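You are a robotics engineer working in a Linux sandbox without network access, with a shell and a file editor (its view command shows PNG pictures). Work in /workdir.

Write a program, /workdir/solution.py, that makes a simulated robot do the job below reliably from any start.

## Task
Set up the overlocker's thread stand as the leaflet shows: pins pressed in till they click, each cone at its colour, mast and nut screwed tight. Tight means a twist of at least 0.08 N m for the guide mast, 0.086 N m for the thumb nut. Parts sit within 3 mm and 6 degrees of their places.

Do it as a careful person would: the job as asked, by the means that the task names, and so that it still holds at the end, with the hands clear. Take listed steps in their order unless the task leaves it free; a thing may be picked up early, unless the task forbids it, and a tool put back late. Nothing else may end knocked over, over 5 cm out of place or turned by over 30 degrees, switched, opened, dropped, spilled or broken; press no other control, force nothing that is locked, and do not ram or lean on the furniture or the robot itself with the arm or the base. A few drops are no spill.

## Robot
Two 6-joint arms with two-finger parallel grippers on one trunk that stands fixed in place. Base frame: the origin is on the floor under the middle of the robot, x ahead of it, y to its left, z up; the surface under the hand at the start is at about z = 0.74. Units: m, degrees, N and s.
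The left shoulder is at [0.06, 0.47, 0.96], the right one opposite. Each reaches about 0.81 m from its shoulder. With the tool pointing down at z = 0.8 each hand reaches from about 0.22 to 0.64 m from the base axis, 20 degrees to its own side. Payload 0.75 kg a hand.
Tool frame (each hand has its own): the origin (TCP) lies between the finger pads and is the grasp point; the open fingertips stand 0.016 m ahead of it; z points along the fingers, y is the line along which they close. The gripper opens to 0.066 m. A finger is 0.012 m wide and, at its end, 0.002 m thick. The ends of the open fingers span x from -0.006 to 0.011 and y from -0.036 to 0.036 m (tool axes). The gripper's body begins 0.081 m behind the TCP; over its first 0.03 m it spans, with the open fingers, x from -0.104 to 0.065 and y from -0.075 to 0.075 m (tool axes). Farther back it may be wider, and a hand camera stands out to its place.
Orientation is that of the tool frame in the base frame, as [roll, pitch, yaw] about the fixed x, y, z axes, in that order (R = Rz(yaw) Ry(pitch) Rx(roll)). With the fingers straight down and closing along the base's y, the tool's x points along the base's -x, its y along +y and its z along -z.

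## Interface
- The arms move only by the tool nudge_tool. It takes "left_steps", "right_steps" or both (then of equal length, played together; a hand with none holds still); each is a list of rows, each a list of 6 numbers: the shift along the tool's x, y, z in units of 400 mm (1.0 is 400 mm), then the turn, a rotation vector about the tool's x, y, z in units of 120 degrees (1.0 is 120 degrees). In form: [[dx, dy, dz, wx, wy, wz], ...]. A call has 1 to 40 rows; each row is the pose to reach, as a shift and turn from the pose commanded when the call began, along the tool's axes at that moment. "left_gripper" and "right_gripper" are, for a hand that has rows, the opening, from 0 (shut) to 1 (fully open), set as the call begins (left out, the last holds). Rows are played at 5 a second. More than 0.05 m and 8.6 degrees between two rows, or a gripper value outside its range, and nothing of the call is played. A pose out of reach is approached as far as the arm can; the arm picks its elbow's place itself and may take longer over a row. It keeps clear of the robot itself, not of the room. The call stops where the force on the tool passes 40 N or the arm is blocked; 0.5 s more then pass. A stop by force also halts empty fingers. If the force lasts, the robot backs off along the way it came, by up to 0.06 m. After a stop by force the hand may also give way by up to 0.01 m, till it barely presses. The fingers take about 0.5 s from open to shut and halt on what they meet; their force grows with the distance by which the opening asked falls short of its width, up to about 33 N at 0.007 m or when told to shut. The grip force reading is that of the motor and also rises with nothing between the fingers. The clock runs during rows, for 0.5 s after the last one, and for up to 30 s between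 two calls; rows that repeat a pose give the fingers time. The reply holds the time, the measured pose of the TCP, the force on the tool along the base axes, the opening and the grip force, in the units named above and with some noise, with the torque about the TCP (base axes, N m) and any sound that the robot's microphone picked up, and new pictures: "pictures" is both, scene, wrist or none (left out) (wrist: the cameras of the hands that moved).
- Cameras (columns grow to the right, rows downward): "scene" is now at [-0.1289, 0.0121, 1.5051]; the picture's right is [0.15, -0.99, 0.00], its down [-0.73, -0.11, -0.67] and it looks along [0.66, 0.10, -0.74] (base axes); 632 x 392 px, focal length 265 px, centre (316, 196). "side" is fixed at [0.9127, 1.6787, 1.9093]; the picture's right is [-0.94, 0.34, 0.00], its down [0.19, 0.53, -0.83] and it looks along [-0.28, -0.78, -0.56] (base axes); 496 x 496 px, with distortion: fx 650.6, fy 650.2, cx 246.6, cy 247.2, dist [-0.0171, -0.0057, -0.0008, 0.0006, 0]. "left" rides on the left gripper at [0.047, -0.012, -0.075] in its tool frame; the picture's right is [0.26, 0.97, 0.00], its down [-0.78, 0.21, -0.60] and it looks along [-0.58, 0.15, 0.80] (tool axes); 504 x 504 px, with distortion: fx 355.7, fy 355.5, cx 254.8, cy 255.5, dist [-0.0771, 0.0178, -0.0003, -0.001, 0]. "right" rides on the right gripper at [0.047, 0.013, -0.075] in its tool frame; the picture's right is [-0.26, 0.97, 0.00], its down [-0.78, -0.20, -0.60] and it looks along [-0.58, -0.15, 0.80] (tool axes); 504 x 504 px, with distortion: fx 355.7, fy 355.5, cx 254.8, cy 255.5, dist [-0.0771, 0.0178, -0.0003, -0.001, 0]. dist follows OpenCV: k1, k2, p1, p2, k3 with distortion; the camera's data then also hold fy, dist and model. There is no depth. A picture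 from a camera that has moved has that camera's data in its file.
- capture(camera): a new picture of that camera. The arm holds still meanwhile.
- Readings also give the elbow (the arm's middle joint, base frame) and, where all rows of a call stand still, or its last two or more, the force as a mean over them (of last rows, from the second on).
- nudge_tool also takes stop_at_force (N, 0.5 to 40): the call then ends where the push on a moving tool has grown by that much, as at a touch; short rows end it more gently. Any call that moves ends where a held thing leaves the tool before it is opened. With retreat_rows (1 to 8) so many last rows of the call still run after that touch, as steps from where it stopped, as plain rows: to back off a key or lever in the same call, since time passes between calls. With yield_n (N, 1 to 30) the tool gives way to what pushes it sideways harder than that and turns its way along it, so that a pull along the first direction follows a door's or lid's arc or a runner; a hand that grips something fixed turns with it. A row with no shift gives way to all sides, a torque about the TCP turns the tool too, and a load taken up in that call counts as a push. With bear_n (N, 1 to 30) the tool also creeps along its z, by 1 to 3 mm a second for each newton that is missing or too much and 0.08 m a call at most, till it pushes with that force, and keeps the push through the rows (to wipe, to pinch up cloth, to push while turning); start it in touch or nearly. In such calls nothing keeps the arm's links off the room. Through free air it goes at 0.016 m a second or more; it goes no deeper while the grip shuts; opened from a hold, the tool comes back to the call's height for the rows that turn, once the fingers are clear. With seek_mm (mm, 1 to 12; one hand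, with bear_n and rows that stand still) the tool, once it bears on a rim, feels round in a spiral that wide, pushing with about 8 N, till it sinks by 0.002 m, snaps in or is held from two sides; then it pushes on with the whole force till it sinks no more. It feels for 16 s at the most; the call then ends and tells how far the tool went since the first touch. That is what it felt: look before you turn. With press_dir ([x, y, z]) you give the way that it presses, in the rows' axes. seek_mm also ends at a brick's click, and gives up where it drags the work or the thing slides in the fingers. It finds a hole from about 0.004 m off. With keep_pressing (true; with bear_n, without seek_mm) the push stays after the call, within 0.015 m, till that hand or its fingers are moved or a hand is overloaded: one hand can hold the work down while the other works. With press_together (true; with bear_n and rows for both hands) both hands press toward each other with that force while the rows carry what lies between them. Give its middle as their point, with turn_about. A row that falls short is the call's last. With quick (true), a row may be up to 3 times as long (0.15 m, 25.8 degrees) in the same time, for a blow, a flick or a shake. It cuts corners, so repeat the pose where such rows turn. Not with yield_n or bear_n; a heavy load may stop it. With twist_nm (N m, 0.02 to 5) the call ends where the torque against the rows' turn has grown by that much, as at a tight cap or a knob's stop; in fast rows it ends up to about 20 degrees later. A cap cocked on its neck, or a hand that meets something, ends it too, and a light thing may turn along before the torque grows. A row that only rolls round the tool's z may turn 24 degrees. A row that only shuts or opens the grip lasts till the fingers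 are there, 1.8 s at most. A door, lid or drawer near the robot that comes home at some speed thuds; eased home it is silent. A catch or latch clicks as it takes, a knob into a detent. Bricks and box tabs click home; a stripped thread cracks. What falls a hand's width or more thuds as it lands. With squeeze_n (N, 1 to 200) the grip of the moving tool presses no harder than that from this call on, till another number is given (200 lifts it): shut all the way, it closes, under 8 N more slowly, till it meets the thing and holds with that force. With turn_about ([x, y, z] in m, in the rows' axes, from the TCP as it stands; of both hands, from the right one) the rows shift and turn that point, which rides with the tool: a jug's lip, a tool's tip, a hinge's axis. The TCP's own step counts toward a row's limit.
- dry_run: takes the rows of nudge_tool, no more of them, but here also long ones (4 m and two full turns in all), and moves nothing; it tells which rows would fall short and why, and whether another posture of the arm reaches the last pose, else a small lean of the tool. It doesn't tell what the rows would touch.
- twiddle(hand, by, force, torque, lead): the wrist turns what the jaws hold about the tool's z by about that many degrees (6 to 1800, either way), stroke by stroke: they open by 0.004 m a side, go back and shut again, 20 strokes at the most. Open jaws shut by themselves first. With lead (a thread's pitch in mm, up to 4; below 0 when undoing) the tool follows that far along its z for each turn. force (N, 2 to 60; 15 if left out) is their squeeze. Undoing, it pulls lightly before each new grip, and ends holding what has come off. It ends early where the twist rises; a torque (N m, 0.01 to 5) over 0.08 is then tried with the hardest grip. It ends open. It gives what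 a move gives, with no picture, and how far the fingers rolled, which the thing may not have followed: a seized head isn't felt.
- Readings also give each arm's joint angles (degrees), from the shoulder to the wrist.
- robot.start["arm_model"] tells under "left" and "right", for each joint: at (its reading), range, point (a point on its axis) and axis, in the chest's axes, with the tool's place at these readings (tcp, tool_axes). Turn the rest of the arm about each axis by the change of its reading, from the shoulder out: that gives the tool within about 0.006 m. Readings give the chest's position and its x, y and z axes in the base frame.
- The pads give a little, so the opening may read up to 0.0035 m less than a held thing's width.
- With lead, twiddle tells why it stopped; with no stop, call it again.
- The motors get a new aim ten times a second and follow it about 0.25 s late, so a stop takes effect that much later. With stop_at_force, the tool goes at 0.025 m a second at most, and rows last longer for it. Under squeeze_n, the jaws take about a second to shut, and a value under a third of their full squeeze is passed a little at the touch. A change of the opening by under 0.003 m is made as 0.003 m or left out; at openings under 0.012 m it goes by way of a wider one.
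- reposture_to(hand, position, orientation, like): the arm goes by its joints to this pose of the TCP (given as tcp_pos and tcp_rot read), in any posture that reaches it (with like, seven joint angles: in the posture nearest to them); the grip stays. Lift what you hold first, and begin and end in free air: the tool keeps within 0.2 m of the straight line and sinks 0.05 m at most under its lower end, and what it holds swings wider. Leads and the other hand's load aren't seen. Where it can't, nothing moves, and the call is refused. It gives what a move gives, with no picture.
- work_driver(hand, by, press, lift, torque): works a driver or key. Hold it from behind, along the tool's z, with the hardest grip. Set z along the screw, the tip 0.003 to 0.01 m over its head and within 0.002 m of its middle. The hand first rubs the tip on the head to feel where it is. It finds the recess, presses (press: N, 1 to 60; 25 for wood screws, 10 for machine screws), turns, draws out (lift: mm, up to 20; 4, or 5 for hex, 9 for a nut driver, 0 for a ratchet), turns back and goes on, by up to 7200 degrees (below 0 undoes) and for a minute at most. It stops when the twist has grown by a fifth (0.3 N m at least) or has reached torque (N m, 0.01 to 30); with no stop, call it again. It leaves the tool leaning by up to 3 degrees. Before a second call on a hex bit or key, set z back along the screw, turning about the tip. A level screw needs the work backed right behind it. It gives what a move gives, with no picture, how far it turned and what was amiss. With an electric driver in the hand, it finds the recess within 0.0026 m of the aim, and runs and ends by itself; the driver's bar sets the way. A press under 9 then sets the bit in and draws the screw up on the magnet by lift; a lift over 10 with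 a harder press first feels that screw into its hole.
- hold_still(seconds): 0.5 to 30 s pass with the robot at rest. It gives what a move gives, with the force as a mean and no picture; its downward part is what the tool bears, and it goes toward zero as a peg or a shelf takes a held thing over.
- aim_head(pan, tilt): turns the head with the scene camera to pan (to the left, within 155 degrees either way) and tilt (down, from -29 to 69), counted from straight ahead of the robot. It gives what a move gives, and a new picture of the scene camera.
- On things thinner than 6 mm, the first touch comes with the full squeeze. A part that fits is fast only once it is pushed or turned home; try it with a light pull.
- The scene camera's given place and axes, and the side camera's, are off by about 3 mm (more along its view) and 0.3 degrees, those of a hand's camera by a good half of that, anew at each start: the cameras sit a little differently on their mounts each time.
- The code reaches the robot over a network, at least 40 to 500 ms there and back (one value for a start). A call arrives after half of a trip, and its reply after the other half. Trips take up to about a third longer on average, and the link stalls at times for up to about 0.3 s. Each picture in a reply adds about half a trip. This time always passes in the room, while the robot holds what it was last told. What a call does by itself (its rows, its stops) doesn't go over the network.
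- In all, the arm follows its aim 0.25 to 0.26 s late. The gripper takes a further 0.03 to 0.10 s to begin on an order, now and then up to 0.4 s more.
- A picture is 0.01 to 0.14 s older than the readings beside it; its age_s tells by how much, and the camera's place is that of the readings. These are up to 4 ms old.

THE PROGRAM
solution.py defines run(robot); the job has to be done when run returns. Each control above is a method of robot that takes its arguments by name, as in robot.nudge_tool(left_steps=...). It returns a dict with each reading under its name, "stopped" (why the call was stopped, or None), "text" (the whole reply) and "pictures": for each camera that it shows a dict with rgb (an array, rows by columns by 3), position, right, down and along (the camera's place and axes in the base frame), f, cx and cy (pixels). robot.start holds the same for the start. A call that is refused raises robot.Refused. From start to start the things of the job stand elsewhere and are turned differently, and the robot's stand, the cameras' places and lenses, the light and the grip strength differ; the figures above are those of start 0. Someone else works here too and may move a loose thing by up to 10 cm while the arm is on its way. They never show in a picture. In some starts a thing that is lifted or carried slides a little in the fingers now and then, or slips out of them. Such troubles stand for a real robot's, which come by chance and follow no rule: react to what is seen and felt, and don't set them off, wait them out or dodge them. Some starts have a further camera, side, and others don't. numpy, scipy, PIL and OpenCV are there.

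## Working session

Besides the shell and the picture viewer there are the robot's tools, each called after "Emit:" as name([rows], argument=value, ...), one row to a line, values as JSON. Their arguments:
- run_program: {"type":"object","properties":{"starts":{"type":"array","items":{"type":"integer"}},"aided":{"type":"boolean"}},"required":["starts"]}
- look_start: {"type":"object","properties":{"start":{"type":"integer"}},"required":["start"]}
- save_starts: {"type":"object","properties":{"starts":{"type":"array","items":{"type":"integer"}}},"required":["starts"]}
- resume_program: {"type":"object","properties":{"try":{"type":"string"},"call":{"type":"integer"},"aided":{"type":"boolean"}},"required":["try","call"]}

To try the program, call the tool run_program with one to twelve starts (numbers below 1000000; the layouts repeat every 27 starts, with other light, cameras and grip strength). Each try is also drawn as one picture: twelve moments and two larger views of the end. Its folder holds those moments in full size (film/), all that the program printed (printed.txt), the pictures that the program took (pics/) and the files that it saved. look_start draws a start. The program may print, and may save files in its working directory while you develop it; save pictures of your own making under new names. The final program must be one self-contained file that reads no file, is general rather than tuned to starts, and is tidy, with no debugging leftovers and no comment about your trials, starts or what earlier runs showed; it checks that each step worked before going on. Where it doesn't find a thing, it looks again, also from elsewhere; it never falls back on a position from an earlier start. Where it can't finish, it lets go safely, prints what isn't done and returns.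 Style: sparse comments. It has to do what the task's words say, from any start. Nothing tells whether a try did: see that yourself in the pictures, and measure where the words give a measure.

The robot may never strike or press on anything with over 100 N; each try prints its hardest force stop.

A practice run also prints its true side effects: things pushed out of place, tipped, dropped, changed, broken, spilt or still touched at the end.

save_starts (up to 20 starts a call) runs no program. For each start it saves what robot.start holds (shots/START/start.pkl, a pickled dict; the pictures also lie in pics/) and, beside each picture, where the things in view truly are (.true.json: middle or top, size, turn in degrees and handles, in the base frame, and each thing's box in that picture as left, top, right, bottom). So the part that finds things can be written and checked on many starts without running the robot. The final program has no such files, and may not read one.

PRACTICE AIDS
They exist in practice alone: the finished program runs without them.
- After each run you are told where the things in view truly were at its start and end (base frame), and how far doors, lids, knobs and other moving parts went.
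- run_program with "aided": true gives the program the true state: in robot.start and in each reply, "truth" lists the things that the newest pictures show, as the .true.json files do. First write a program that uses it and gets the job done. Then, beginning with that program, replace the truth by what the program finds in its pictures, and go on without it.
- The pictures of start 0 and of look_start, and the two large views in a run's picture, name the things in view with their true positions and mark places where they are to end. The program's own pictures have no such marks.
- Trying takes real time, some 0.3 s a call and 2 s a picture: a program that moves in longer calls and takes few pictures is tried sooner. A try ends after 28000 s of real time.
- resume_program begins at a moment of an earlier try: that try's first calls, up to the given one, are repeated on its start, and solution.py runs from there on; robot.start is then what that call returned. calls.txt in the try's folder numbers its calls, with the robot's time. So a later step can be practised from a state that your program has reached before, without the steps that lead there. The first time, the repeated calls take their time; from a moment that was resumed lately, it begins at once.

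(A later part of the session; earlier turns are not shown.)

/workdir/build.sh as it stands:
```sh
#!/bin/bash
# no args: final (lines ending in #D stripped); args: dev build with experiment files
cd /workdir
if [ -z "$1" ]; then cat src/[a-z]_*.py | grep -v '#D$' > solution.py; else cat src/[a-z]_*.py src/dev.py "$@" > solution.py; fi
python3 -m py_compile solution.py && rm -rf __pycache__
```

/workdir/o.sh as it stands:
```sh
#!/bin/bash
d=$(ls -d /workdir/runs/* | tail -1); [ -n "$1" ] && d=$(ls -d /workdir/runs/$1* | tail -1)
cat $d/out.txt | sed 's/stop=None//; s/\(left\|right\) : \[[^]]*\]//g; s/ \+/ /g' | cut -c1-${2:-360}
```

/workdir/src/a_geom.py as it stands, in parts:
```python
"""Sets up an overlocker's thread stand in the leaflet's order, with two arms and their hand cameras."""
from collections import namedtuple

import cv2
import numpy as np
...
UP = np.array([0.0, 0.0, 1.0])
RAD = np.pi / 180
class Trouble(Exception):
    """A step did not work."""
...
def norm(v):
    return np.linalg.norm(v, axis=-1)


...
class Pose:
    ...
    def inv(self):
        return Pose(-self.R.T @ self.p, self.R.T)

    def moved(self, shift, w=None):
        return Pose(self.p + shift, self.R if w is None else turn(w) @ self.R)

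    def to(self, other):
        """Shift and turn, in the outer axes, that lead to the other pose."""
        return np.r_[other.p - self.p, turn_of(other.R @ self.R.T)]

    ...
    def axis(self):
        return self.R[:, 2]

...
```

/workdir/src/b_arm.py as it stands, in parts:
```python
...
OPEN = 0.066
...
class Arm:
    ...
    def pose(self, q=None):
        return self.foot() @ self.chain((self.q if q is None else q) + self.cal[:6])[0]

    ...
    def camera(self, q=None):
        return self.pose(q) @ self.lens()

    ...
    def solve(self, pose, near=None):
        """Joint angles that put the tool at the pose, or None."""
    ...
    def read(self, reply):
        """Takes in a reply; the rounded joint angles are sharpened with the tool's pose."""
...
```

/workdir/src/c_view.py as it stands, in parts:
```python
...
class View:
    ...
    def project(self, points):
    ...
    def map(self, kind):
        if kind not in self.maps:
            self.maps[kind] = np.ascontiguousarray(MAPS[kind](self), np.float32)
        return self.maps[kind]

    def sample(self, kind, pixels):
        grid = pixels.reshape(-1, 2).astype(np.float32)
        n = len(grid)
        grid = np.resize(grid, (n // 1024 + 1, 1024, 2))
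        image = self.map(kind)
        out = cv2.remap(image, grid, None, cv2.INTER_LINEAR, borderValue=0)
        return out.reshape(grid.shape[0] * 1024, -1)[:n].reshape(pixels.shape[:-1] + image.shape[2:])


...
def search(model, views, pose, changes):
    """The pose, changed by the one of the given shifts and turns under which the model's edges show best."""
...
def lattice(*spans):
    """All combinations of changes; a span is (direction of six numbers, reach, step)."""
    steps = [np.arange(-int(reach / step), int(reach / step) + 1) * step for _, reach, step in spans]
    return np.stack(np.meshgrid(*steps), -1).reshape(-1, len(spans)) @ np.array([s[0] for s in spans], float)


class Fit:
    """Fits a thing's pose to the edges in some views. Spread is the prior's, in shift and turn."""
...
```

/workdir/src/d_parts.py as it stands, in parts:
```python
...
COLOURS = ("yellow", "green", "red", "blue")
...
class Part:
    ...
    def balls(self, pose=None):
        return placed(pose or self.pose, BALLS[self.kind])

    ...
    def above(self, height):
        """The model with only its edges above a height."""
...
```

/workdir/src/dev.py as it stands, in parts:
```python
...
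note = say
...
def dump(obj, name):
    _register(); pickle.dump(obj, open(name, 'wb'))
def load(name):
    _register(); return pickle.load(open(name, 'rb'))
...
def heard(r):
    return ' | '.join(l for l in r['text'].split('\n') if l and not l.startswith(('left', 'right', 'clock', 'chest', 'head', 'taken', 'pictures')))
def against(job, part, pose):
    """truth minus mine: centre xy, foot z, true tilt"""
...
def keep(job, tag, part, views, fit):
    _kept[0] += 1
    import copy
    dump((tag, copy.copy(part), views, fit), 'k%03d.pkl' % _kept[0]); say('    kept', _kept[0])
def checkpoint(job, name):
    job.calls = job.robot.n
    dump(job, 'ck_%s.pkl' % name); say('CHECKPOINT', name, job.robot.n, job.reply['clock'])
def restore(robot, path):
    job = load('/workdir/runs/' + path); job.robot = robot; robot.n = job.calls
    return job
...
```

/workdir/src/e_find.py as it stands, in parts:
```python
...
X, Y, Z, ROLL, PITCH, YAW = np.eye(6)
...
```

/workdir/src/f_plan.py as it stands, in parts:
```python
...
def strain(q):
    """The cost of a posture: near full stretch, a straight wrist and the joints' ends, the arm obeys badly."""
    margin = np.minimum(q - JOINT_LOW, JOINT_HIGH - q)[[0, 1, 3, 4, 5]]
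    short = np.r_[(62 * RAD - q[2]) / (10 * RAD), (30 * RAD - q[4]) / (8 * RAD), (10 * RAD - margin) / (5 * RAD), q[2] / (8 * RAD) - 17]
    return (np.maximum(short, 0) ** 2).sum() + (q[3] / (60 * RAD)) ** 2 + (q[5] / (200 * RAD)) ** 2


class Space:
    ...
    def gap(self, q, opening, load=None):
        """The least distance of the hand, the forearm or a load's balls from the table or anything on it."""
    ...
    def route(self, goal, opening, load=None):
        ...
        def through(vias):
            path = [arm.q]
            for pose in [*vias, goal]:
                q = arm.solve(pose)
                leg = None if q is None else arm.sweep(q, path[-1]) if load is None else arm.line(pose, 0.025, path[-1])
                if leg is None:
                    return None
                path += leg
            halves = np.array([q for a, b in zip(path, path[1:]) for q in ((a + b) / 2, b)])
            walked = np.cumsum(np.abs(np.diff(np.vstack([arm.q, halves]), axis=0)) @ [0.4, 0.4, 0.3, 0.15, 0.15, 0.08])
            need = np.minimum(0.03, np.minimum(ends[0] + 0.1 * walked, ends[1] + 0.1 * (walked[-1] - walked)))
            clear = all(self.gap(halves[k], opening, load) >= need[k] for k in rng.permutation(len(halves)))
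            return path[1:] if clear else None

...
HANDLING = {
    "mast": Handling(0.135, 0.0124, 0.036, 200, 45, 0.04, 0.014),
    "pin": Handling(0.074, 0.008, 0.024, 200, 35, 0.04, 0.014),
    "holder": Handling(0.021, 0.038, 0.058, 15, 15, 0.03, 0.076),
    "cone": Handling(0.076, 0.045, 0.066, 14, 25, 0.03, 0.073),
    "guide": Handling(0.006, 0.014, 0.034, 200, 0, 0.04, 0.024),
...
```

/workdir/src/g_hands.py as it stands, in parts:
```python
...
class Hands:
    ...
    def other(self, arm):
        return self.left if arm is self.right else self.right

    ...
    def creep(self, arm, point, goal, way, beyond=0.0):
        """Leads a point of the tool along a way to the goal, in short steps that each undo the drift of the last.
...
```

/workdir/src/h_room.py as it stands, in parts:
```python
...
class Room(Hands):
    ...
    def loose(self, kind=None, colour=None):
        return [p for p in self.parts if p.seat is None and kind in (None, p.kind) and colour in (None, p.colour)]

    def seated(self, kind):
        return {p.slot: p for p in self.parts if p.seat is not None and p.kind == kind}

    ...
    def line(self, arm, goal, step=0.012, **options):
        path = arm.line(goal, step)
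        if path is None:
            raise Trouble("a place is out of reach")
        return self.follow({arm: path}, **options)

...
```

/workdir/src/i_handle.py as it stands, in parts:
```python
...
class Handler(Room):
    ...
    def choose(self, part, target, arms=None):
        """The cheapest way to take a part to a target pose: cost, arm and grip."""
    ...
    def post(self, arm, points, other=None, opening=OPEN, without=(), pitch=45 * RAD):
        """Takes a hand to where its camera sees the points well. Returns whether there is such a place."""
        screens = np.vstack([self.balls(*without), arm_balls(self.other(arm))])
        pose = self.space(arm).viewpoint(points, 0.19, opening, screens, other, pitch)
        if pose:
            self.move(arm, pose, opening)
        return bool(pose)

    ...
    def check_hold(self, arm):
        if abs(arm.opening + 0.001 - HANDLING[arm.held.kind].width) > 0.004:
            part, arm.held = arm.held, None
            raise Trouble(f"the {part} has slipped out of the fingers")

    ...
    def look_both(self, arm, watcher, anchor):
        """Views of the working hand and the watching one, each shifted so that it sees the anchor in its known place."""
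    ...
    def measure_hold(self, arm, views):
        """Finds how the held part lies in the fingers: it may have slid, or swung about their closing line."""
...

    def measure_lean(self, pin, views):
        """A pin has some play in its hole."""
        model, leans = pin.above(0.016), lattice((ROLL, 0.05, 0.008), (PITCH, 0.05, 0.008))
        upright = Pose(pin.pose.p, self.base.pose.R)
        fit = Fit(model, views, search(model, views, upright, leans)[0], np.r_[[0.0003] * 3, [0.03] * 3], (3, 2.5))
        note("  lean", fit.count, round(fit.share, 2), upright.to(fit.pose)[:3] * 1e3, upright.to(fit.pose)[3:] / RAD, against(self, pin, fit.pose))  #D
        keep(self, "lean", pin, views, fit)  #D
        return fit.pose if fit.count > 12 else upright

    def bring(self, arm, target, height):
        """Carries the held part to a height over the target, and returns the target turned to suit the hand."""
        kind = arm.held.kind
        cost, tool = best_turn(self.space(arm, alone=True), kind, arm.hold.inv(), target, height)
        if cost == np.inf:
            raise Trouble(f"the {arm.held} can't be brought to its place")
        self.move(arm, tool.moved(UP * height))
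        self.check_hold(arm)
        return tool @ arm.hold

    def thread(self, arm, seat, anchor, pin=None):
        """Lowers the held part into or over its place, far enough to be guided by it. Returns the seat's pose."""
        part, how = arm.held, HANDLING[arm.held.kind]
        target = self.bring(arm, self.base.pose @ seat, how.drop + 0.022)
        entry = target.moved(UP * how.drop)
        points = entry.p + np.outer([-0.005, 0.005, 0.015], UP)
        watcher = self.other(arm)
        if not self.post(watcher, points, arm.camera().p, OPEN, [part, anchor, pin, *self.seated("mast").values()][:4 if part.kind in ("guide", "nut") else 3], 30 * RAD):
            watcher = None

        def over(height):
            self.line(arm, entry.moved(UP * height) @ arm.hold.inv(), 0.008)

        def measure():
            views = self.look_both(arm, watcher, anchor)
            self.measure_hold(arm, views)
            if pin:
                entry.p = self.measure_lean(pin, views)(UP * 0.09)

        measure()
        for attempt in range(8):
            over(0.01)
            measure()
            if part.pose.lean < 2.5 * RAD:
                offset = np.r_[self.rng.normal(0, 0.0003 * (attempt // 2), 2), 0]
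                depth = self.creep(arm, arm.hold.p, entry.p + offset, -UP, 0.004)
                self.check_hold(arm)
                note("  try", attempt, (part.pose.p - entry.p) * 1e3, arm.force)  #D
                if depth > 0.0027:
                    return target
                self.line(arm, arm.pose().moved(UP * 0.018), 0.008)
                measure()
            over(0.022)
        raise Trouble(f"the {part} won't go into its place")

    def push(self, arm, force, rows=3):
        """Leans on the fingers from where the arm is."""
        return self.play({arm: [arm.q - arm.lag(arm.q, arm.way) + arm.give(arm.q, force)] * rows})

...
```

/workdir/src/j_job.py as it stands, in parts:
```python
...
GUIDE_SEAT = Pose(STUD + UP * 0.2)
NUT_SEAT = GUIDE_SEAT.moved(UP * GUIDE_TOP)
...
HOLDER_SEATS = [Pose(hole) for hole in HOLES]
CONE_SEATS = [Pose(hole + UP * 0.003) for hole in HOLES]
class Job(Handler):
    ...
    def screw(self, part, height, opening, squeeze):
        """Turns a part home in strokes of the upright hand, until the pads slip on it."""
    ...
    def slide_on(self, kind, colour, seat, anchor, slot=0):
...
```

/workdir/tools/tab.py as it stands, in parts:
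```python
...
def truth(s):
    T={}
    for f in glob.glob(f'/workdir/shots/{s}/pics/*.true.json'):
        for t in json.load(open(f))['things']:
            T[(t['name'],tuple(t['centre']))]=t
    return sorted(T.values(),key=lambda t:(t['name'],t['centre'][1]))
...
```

```bash
cd /workdir && rm -rf bak/src_028 && cp -r src bak/src_028 && python3 - <<'E'
import re
def sub(f,a,b,n=1):
    s=open(f).read(); assert a in s,(f,a); open(f,'w').write(s.replace(a,b,n))
sub('src/dev.py',"if l and not l.startswith(('left', 'right', 'clock', 'chest', 'head', 'taken', 'pictures')))",
 "if l and not l.startswith(('left_', 'right_', 'left : [', 'right : [', 'clock', 'chest', 'head', 'taken', 'pictures')))")
sub('src/a_geom.py',"from collections import namedtuple\n","from collections import namedtuple\nfrom copy import copy\n")
sub('src/dev.py',"    import copy\n    dump((tag, copy.copy(part)","    dump((tag, copy(part)")
sub('src/c_view.py','''    def sample(self, kind, pixels):''','''    def without(self, points):
        """A copy in which all is left out that lies behind the points' outline."""
        view, free = copy(self), self.map("free").copy()
        outline = cv2.convexHull(self.project(points).astype(np.int32))
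        cv2.polylines(cv2.fillConvexPoly(free, outline, 0), [outline], True, 0, int(0.01 * self.K[0, 0] / norm(points[0] - self.pose.p)))
        view.maps = {"free": free}
        return view

    def sample(self, kind, pixels):''')
sub('src/f_plan.py','''leg = None if q is None else arm.sweep''','''leg = None if q is None or strain(q) > max(6, strain(end)) else arm.sweep''')
s=open('src/i_handle.py').read()
a=s.index('    def measure_lean'); b=s.index('    def bring')
s=s[:a]+'''    def measure_lean(self, arm, pin, views):
        """A pin has some play in its hole. The hand steps aside to see it past the holder."""
        views, tool, space = [view.without(arm.held.balls()[:, :3]) for view in views], arm.pose(), self.space(arm)
        sides = [tool.moved(tool.R @ [-0.012, y, 0] * [1, 1, 0] + UP * 0.005) for y in (-0.045, 0.045)]
        cost, side = min([(space.cost([side], arm.opening) + max(0.01 - space.gap(arm.solve(side), arm.opening, arm.held.balls(arm.hold)), 0) * 1e3, side)
                          for side in sides if arm.solve(side) is not None], key=first, default=(np.inf, None))
        if cost < np.inf:
            self.line(arm, side)
            views.append(self.look_both(arm, None, self.base)[0].without(arm.held.balls()[:, :3]))
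            self.line(arm, tool)
        model, leans = pin.above(0.016), lattice((ROLL, 0.05, 0.008), (PITCH, 0.05, 0.008))
        upright = Pose(pin.pose.p, self.base.pose.R)
        fit = Fit(model, views, search(model, views, upright, leans)[0], np.r_[[0.0003] * 3, [0.03] * 3], (3, 2.5))
        note("  lean", round(cost, 1), fit.count, round(fit.share, 2), fit.doubt[3:5] / RAD, upright.to(fit.pose)[3:5] / RAD, against(self, pin, fit.pose))  #D
        keep(self, "lean", pin, views, fit)  #D
        return fit.pose if fit.count > 12 else upright

'''+s[b:]
a=s.index('    def thread'); b=s.index('    def push')
s=s[:a]+'''    def thread(self, arm, seat, anchor, pin=None):
        """Lowers the held part into or over its place, far enough to be guided by it. Returns the seat's pose."""
        part, how = arm.held, HANDLING[arm.held.kind]
        target = self.bring(arm, self.base.pose @ seat, how.drop + 0.022)
        entry = target.moved(UP * how.drop)
        points = entry.p + np.outer([-0.005, 0.005, 0.015], UP)
        beside = [p for p in self.parts if norm((p.pose.p - entry.p)[:2]) < 0.012]
        watcher = self.other(arm)
        if not self.post(watcher, points, arm.camera().p, OPEN, [part, anchor, *beside], 30 * RAD):
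            watcher = None

        def over(height):
            self.line(arm, entry.moved(UP * height) @ arm.hold.inv(), 0.008)

        for attempt in range(8):
            views = self.look_both(arm, watcher, anchor)
            self.measure_hold(arm, views)
            if part.pose.lean > 4 * RAD:
                over(0.022)
                continue
            if pin:
                entry.p = self.measure_lean(arm, pin, views)(UP * 0.09)
            over(0.01)
            self.measure_hold(arm, self.look_both(arm, watcher, anchor))
            if part.pose.lean < 2.5 * RAD:
                offset = np.r_[self.rng.normal(0, 0.0003 * (attempt // 2), 2), 0]
                depth = self.creep(arm, arm.hold.p, entry.p + offset, -UP, 0.004)
                self.check_hold(arm)
                note("  try", attempt, (part.pose.p - entry.p) * 1e3, arm.force)  #D
                if depth > 0.0027:
                    return target
            self.line(arm, arm.pose().moved(UP * (entry.p[2] + 0.022 - part.pose.p[2])), 0.008)
        raise Trouble(f"the {part} won't go into its place")

'''+s[b:]
open('src/i_handle.py','w').write(s)
E
cat > tools/j2.py <<'E'
def main(robot):
    J = restore(robot, '028_start25/ck_holder2.pkl')
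    J.slide_on('holder', None, HOLDER_SEATS[3], J.base, 3); checkpoint(J, 'holder3')
    for k in range(4):
        J.slide_on('cone', COLOURS[k], CONE_SEATS[k], J.base, k); checkpoint(J, f'cone{k}')
    J.slide_on('guide', None, GUIDE_SEAT, J.seated('mast')[0]); checkpoint(J, 'guide')
    J.slide_on('nut', None, NUT_SEAT, J.seated('guide')[0]); checkpoint(J, 'nut')
    J.screw(J.seated('nut')[0], 0.014, 0.046, 16); checkpoint(J, 'end')
E
./build.sh tools/j2.py; cat > /tmp/t1.py <<'E'
import sys; sys.path.insert(0,'/workdir/tools')
from off import *
J=load('/workdir/runs/028_start25/ck_holder2.pkl')
for kind,c,seat in [('holder',None,HOLDER_SEATS[3])]+[('cone',COLOURS[k],CONE_SEATS[k]) for k in range(4)]+[('guide',None,GUIDE_SEAT),('nut',None,NUT_SEAT)]:
    p=J.loose(kind,c)[0]; t=time.time()
    cost,arm,grip=J.choose(p,J.base.pose@seat)
    print(p,cost,arm and arm.name,grip and np.arccos(-grip.axis[2])/RAD,round(time.time()-t,1))
    p.seat=seat; p.pose=J.base.pose@seat
E
python3 /tmp/t1.py
```

```text
holder 1.501235633539006 left 15.000000000000018 0.2
yellow cone inf None None 0.4
green cone 2.722774840296552 left 45.00000000000001 0.4
red cone 0.9896743471393095 right 34.99999999999995 0.1
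blue cone 0.008893331498090544 right 25.000000000000018 0.1
guide 0.04670356171401961 left nan 0.0
nut 1.890927577453084 left 25.000000000000046 0.4/tmp/t1.py:7: RuntimeWarning: invalid value encountered in arccos
  print(p,cost,arm and arm.name,grip and np.arccos(-grip.axis[2])/RAD,round(time.time()-t,1))
```

```bash
cd /workdir && cat tools/e16.py; grep -n "def haul" -A22 tools/ecommon.py; ls /tmp/room*.pkl; cat /tmp/t13.py; ./o.sh 021 220 | head -50
```

```text
def main(robot):
    x = X(robot, '019_start0/ck.pkl'); H = x.H; a = H.right; B = x.base
    TIP = np.array([0.0085, 0, 0.0155])
    def tool(Bp, back=0.0, up=0.0):
        R = tool_axes(Bp.yaw + 90 * RAD + 10 * RAD, 30 * RAD)
        return Pose(Bp([0.13, -0.06 - back, 0.008 + up]) - R @ [0.004, 0, 0.0155], R)
    x.go(a, tool(B, 0.015, 0.08)); H.grip(a, 0); x.line(a, tool(B, 0.012)); H.settle(a, tool(B, 0.01), 0.001, 3)
    x.st('ready', a, 'stand base')
    cor = Pose(B([-0.06, 0, 0]))
    bias = np.zeros(6)
    for k in list(range(0, 22)):
        Bk = cor @ Pose(R=rz(k * 3 * RAD)) @ cor.inv() @ B
        g = tool(Bk); q = a.solve(g, a.q)
        if q is None: say('unreach'); break
        c, _ = a.lead([q])
        stop = H.play({a: [c[0] + bias + a.give(q, Bk.R[:, 1] * 6)] * 2})
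        bias += 0.5 * (q - a.q)
        say(k, (g.p - a.pose().p) * 1e3, a.force, bias / RAD, stop, (Bk.p * 1e3, Bk.yaw / RAD, tr(robot, 'stand base')) if k % 3 == 0 else '')
        if stop: break
    x.line(a, a.pose().moved(-a.pose().axis * 0.06)); x.st('end', a, 'stand base')
14:    def haul(s, a, goal, step=0.012, names=(), extra=2):
15-        start = a.pose(); n = int(norm(goal.p - start.p) / step) + 1; bias = -a.lag(a.q, 0)
16-        for k in list(range(1, n + 1)) + [n] * extra:
17-            q = a.solve(start.toward(goal, k / n), a.q)
18-            stop = s.H.play({a: [q + bias] * 3})
19-            miss = q - a.q; bias = bias + 0.8 * miss
20-            s.st(f'  haul miss {(start.toward(goal, k / n).p - a.pose().p) * 1e3} bias {bias / RAD}', a, *names)
21-            if stop: break
22-        s.H.play({a: [a.q - a.lag(a.q, 0)] * 2})
23-def cal_views(arm, base, n, rng):
24-    C = []
25-    while len(C) < 150:
26-        c = base.p + np.r_[rng.uniform(-.03, .03, 2), .02]
27-        g = arm.aimed(c, arm.heading(c) + rng.uniform(-.7, .7), rng.uniform(-10, 55) * RAD, rng.uniform(.3, .5), rng.uniform(-1.6, 1.6))
28-        q = arm.solve(g)
29-        if q is None or g.p[2] < 1.01 or g.p[2] > 1.15 or q[4] < .3 or abs(q[3]) > 1.5 or g.p[1] * arm.side < 0.1: continue
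30-        C.append((q, arm.camera_jacobian(q) * np.r_[[1 / .0005] * 3, [1 / .0015] * 3][:, None]))
31-    P = np.diag(CAL_SPREAD ** 2); out = []
32-    for k in range(n):
33-        q, J = max(C, key=lambda c: np.linalg.slogdet(np.eye(6) + c[1] @ P @ c[1].T)[1])
34-        P = np.linalg.inv(np.linalg.inv(P) + J.T @ J); out.append(q)
35-    return sorted(out, key=lambda q: q[5])
36-def devcal(H, robot):
/tmp/room0.pkl
/tmp/room1.pkl
/tmp/room10.pkl
/tmp/room11.pkl
/tmp/room13.pkl
/tmp/room15.pkl
/tmp/room19.pkl
/tmp/room2.pkl
/tmp/room20.pkl
/tmp/room3.pkl
/tmp/room8.pkl
/tmp/room9.pkl
import sys; sys.path.insert(0,'/workdir/tools')
from off import *
import off; off.note=lambda *a:None
ims=[]
for s in (0,1,2,3,8,9,10,11,13,15,19,20):
    arms,V,T,base=load(f'/tmp/cal{s}.pkl')
    class R_: start=pickle.load(open(f'shots/{s}/start.pkl','rb'))
    r=Room(R_); r.arms=arms; r.left,r.right=arms; r.base=Part('base',base)
    for a in arms: a.hold=None; a.q=HOME
    r.take_stock(V[:12]); n12=len(r.parts); r.take_stock(V); r.map_table(V); print(s,n12,len(r.parts),len(r.fixed))
    dump(r,f'/tmp/room{s}.pkl')
    im=np.dstack([r.clear*200]*3).astype(np.uint8)
    for b in r.balls(): cv2.circle(im,tuple(int(c) for c in cell_of(b[:3])[::-1]),0,(0,0,255),-1)
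    ims.append(im[::-1,::-1])
mont(ims,4,'v/a.png',1.4)
ready [345.36 -42.34 762.92] t=73.5 F=[3.5, 6.1, -5.4] M=[-0.12, 0.0, -0.04] op=0.0 gf=25.1 [('stand base', [0.416, 0.091, 0.756], -89.0, 0)]
0 [ 5.6 -4.09 -0.32] [-14.5 -11.2 3.5] [-0.33 0.06 -0.08 -0.04 0.19 -0.08] None (array([416.73, 90.89, 740. ]), np.float64(-88.60555366713453), [('stand base', [0.416, 0.091, 0.756], -89.0, 0)])
1 [ 6.58 -3.65 0.93] [-7.6 7.7 -6.1] [-0.78 0. -0.06 -0.02 0.05 -0.32] None 
2 [3.36 0.98 3.5 ] [-4.4 11.8 -7.7] [-0.85 -0.08 -0.22 -0.31 0.14 -0.25] None 
3 [ 2.05 -0.07 1.3 ] [-9.2 0.5 -5.5] [-0.93 -0.11 -0.26 -0.47 0.13 -0.12] None (array([426.1 , 91.86, 740. ]), np.float64(-79.60555366713453), [('stand base', [0.435, 0.094, 0.756], -81.0, 0)])
4 [-0.05 -1.81 -2.26] [-15.1 -8.9 4.6] [-1. -0.03 -0.21 -0.33 0.13 -0.27] None 
5 [-4.17 1.89 -2.05] [-15.1 -10. 5.6] [-0.82 0.02 -0.12 -0.06 -0.03 -0.47] None 
6 [-1.09 -0.15 -1.35] [-16. -10.7 4.8] [-0.79 0.08 -0.13 0.11 0.05 -0.57] None (array([435.2 , 94.28, 740. ]), np.float64(-70.60555366713453), [('stand base', [0.451, 0.098, 0.756], -75.0, 0)])
7 [-0.17 -0.38 -0.38] [-15. -10.6 4.4] [-0.78 0.08 -0.07 -0.11 0. -0.3 ] None 
8 [ 0.08 0.23 -0.26] [-15.7 -10.3 6. ] [-0.8 0.1 -0.08 0.07 -0.06 -0.48] None 
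9 [-0.37 0.97 -0.44] [-15.8 -11.9 5.7] [-0.76 0.15 -0.11 0.09 -0.13 -0.33] None (array([443.81, 98.09, 740. ]), np.float64(-61.60555366713453), [('stand base', [0.465, 0.104, 0.756], -69.0, 0)])
10 [-0.1 0.8 -1.07] [-15.9 -10.5 5.2] [-0.73 0.26 -0.22 0.05 -0.1 -0.2 ] None 
11 [-0.4 0.45 -1.19] [-19.2 -13.6 4.2] [-0.66 0.37 -0.33 -0.23 0.01 0.15] None 
12 [-0.61 0.11 -0.82] [-18.3 -13.9 3.7] [-0.68 0.4 -0.33 0.12 0.02 -0.2 ] None (array([451.71, 103.21, 740. ]), np.float64(-52.60555366713454), [('stand base', [0.481, 0.111, 0.756], -63.0, 0)])
13 [0.57 0. 0.42] [-19.1 -15.1 3.8] [-0.72 0.4 -0.36 0.25 0.02 -0.33] None 
14 [0.71 0.17 1.01] [-21. -15.3 3.9] [-0.74 0.37 -0.36 0.32 -0.03 -0.4 ] None 
15 [0.7 0.87 1.91] [-20.1 -15.5 3.6] [-0.72 0.27 -0.31 0.27 -0.22 -0.37] None (array([458.72, 109.5 , 740. ]), np.float64(-43.605553667134544), [('stand base', [0.494, 0.12, 0.756], -57.0, 0)])
16 [1.83 0.96 0.56] [-21.1 -16.6 3.9] [-0.72 0.4 -0.6 0.11 -0.17 -0.24] None 
17 [-0.72 -0.03 1.15] [-20.6 -16.5 4. ] [-0.7 0.27 -0.44 0.17 -0.2 -0.39] None 
18 [-0.93 0.31 -1.23] [-24.3 -18.9 3.4] [-0.66 0.25 -0.27 0.18 -0.38 -0.41] None (array([464.66, 116.8 , 740. ]), np.float64(-34.60555366713453), [('stand base', [0.508, 0.132, 0.756], -50.0, 0)])
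19 [-1.57 0.06 -0.08] [-25.8 -20.1 3.6] [-0.6 0.05 0.13 0.18 -0.59 -0.34] None 
unreach
end [534.41 -31.24 814.47] t=98.2 F=[15.7, 13.8, -4.8] M=[-0.08, 0.05, 0.04] op=0.0 gf=25.2 [('stand base', [0.513, 0.136, 0.756], -48.0, 0)]
```

```bash
cd /workdir && python3 /tmp/t13.py 2>&1 | tail -12; grep -l "haul" tools/e*.py; for r in 017 018 019 020; do ls -d runs/$r*; done; grep -h "haul" runs/0*/out.txt | cut -c1-250 | tail -32
```

```text
0 15 15 119
1 15 15 123
2 14 15 88
3 15 15 84
8 15 15 104
9 15 15 99
10 15 15 112
11 15 15 136
13 15 15 83
15 15 15 149
19 15 15 96
20 15 15 127
tools/e8.py
tools/ecommon.py
runs/017_start0
runs/018_start0
runs/018_start12
runs/018_start7
runs/019_start0
runs/020_start0
  haul miss [-7.53 -7.34 -0.06] bias [ 0.86 -1.47 -0.43  0.32  0.07  0.32] [460.84  89.79 777.23] t=82.4 F=[3.5, 2.2, -0.8] M=[-0.23, 0.06, -0.05] op=0.0051 gf=33.0 stop=None left : [170.0, -170.0] [('stand base', [0.416, 0.091, 0.756], -89.0, 0)]
  haul miss [-15.15 -14.46  -0.28] bias [ 2.36 -1.52 -0.28  1.05  0.02  0.72] [460.84  89.46 777.22] t=83.9 F=[11.7, 6.6, 1.1] M=[-0.15, 0.33, -0.01] op=0.0054 gf=32.8 stop=None left : [180.0, -170.0] [('stand base', [0.416, 0.091, 0.756], -89.0, 0)]
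  haul miss [-8.93 -8.22 -0.8 ] bias [ 3.   -1.46 -0.28  2.12  0.01  0.47] [446.99  75.78 777.52] t=85.3 F=[11.3, 9.7, 4.9] M=[0.31, -0.04, -0.13] op=0.0054 gf=32.9 stop=None left : [180.0, -170.0] [('stand base', [0.399, 0.077, 0.756], -92.0, 0)]
  haul miss [-0.79 -1.05 -0.53] bias [ 3.09 -1.26 -0.58  2.19  0.24  0.72] [431.23  61.17 777.03] t=86.7 F=[15.6, 5.9, 3.6] M=[0.37, -0.2, -0.19] op=0.0054 gf=33.2 stop=None left : [180.0, -160.0] [('stand base', [0.384, 0.065, 0.756], -94.0, 0)]
  haul miss [ 1.66  1.18 -0.63] bias [ 2.95 -1.04 -0.92  2.09  0.52  0.88] [428.78  58.93 777.13] t=88.2 F=[10.0, 10.3, 0.7] M=[-0.02, -0.15, -0.08] op=0.0051 gf=33.2 stop=None left : [180.0, -160.0] [('stand base', [0.383, 0.064, 0.756], -94.0, 0)]
  haul miss [ 5.42  3.81 -0.59] bias [ 2.48 -0.98 -0.94  1.89  0.33  0.64] [425.02  56.31 777.09] t=89.6 F=[-3.3, 21.3, -0.4] M=[-0.17, -0.48, -0.13] op=0.0051 gf=32.2 stop=None left : [180.0, -160.0] [('stand base', [0.38, 0.062, 0.756], -95.0, 0)]
  haul miss [ 1.26  2.75 -5.38] bias [-0.28 -0.4  -0.49  0.03 -0.21  0.01] [327.31 200.47 766.59] t=114.7 F=[-8.1, 7.2, 7.0] M=[-0.07, -0.05, 0.04] op=0.0 gf=24.3 stop=None left : [130.0, -220.0] [('stand base', [0.38, 0.062, 0.756], -95.0, 0)]
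  haul miss [12.21  4.89 -6.95] bias [-1.45  0.89 -1.45 -0.78 -0.62 -0.07] [328.06 198.29 768.12] t=116.0 F=[1.2, -3.7, 7.4] M=[0.18, 0.23, 0.01] op=0.0 gf=0.0 stop=stopped in row 3 (left hand): the force on the tool passed its limit at 44 N (the rea
  haul miss [ 8.58 -2.46 -1.57] bias [-0.44 -0.58 -1.06  0.04 -0.86 -0.2 ] [330.26 196.56 771.82] t=118.7 F=[-17.6, 10.6, 6.5] M=[-0.15, -0.15, -0.11] op=0.0 gf=0.0 stop=None left : [130.0, -220.0] | stops so far: 1, the hardest at 44 N [('stand base
  haul miss [16.08 -3.65 -1.52] bias [-1.2   0.38 -2.63 -0.69 -1.64 -0.16] [332.77 194.18 771.77] t=120.0 F=[1.4, -3.8, -0.1] M=[-0.02, -0.01, -0.04] op=0.0 gf=0.0 stop=stopped in row 3 (left hand): the force on the tool passed its limit at 40 N (the
```

View /workdir/v/a.png

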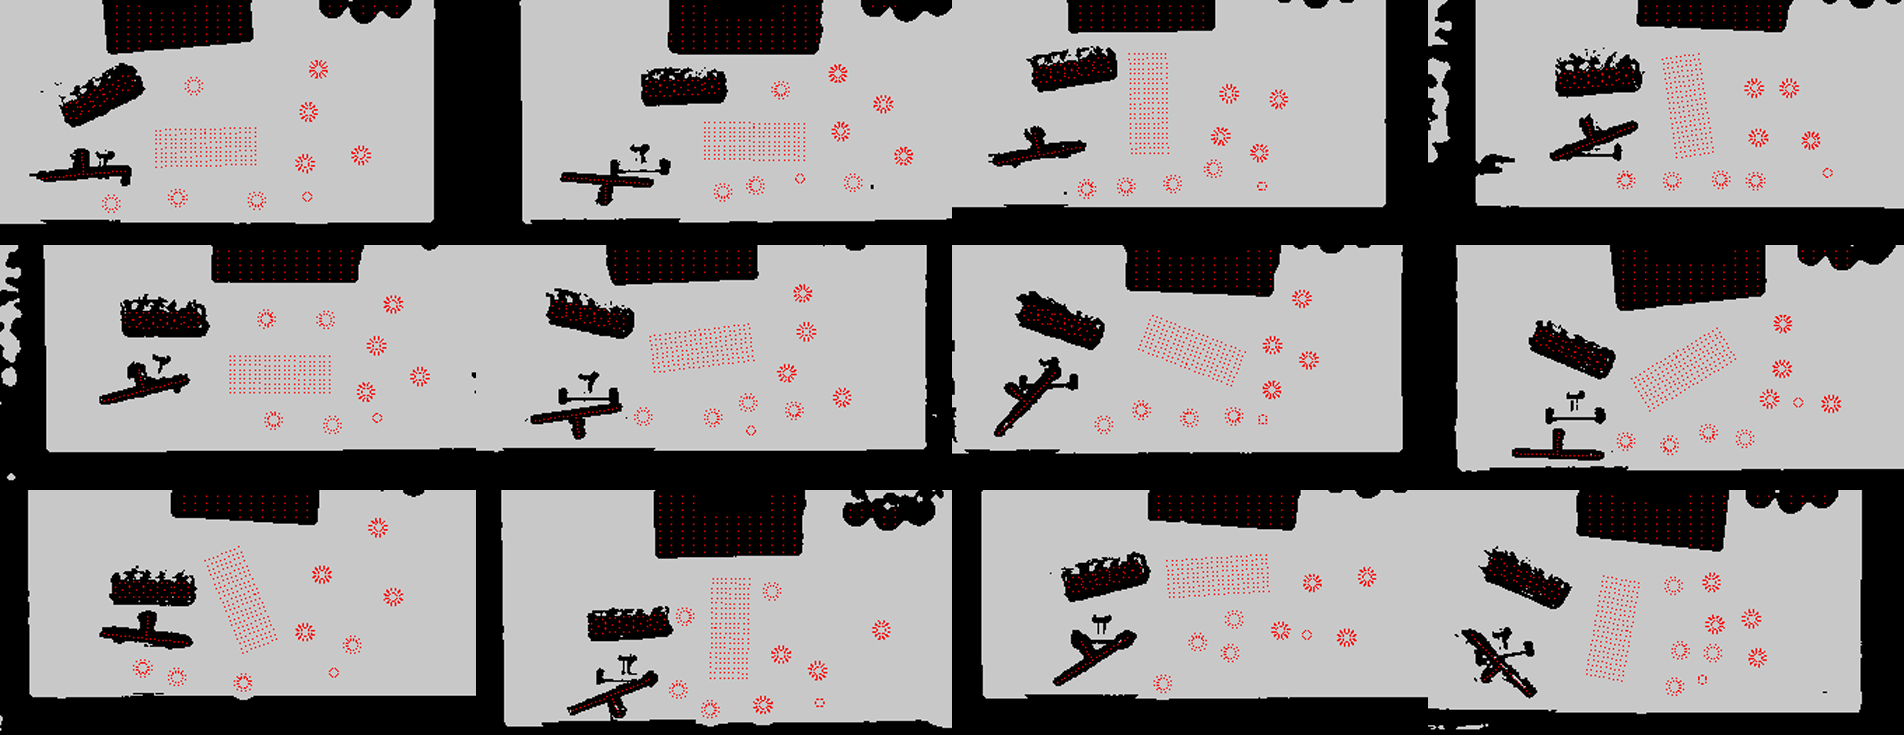

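```bash
cd /workdir && python3 - <<'E'
import sys; sys.path.insert(0,'tools')
from tab import truth
T=truth(25)
print(type(T))
for t in (T if isinstance(T,list) else T.values()): print({k:v for k,v in t.items() if k not in('box',)} if isinstance(t,dict) else t)
E
cat tools/tab.py | head -30
```

```text
<class 'list'>
{'name': 'cone holder', 'centre': [0.251, -0.028, 0.757], 'size': [0.056, 0.056, 0.034], 'yaw': -85.0, 'tilt': 0, 'foot_top_z': [0.74, 0.774]}
{'name': 'cone holder', 'centre': [0.236, 0.143, 0.757], 'size': [0.056, 0.056, 0.034], 'yaw': 143.0, 'tilt': 0, 'foot_top_z': [0.74, 0.774]}
{'name': 'cone holder', 'centre': [0.514, 0.205, 0.757], 'size': [0.056, 0.056, 0.034], 'yaw': 18.0, 'tilt': 0, 'foot_top_z': [0.74, 0.774]}
{'name': 'cone holder', 'centre': [0.216, 0.343, 0.757], 'size': [0.056, 0.056, 0.034], 'yaw': 134.0, 'tilt': 0, 'foot_top_z': [0.74, 0.774]}
{'name': 'guide mast', 'centre': [0.494, 0.38, 0.858], 'size': [0.022, 0.022, 0.224], 'yaw': -100.0, 'tilt': 0, 'foot_top_z': [0.746, 0.97]}
{'name': 'overlock cone', 'centre': [0.335, -0.295, 0.792], 'size': [0.058, 0.058, 0.105], 'yaw': -170.0, 'tilt': 0, 'foot_top_z': [0.74, 0.845]}
{'name': 'overlock cone', 'centre': [0.471, -0.226, 0.792], 'size': [0.058, 0.058, 0.105], 'yaw': -124.0, 'tilt': 0, 'foot_top_z': [0.74, 0.845]}
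{'name': 'overlock cone', 'centre': [0.425, -0.119, 0.792], 'size': [0.058, 0.058, 0.105], 'yaw': -96.0, 'tilt': 0, 'foot_top_z': [0.74, 0.845]}
{'name': 'overlock cone', 'centre': [0.55, -0.108, 0.792], 'size': [0.058, 0.058, 0.105], 'yaw': 133.0, 'tilt': 0, 'foot_top_z': [0.74, 0.845]}
{'name': 'spool pin', 'centre': [0.502, 0.427, 0.791], 'size': [0.008, 0.008, 0.09], 'yaw': -100.0, 'tilt': 0, 'foot_top_z': [0.746, 0.836]}
{'name': 'spool pin', 'centre': [0.508, 0.467, 0.791], 'size': [0.008, 0.008, 0.09], 'yaw': -100.0, 'tilt': 0, 'foot_top_z': [0.746, 0.836]}
{'name': 'spool pin', 'centre': [0.515, 0.506, 0.791], 'size': [0.008, 0.008, 0.09], 'yaw': -100.0, 'tilt': 0, 'foot_top_z': [0.746, 0.836]}
{'name': 'spool pin', 'centre': [0.522, 0.546, 0.791], 'size': [0.008, 0.008, 0.09], 'yaw': -100.0, 'tilt': 0, 'foot_top_z': [0.746, 0.836]}
{'name': 'stand base', 'centre': [0.37, 0.131, 0.756], 'size': [0.3, 0.12, 0.032], 'yaw': -92.0, 'tilt': 0, 'foot_top_z': [0.74, 0.772]}
{'name': 'thread guide', 'centre': [0.343, 0.437, 0.758], 'size': [0.25, 0.078, 0.012], 'yaw': -87.0, 'tilt': 0, 'foot_top_z': [0.752, 0.764]}
{'name': 'thumb nut', 'centre': [0.252, -0.131, 0.75], 'size': [0.03, 0.03, 0.02], 'yaw': 57.0, 'tilt': 0, 'foot_top_z': [0.74, 0.76]}
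import json,glob,pickle,numpy as np
def truth(s):
    T={}
    for f in glob.glob(f'/workdir/shots/{s}/pics/*.true.json'):
        for t in json.load(open(f))['things']:
            T[(t['name'],tuple(t['centre']))]=t
    return sorted(T.values(),key=lambda t:(t['name'],t['centre'][1]))
if __name__=='__main__':
  for s in range(40):
    d=pickle.load(open(f'shots/{s}/start.pkl','rb'))
    T=truth(s)
    print('==',s,list(d['pictures']),'scene',d['pictures']['scene']['position'],d['pictures']['scene']['f'],d['pictures']['scene']['rgb'].shape,d.get('head pan, tilt'),'L',d['left_tcp_pos'],'R',d['right_tcp_pos'],'sh',d['arm_model']['left']['point'][1],d['chest position'])
    for n in ['stand base','guide mast','thread guide','thumb nut']:
        print('  ',n,[(t['centre'],t['yaw'],t['tilt']) for t in T if t['name']==n],end='')
    print()
    for n in ['spool pin','cone holder','overlock cone']:
        print('  ',n,[t['centre'][:2] for t in T if t['name']==n])
```

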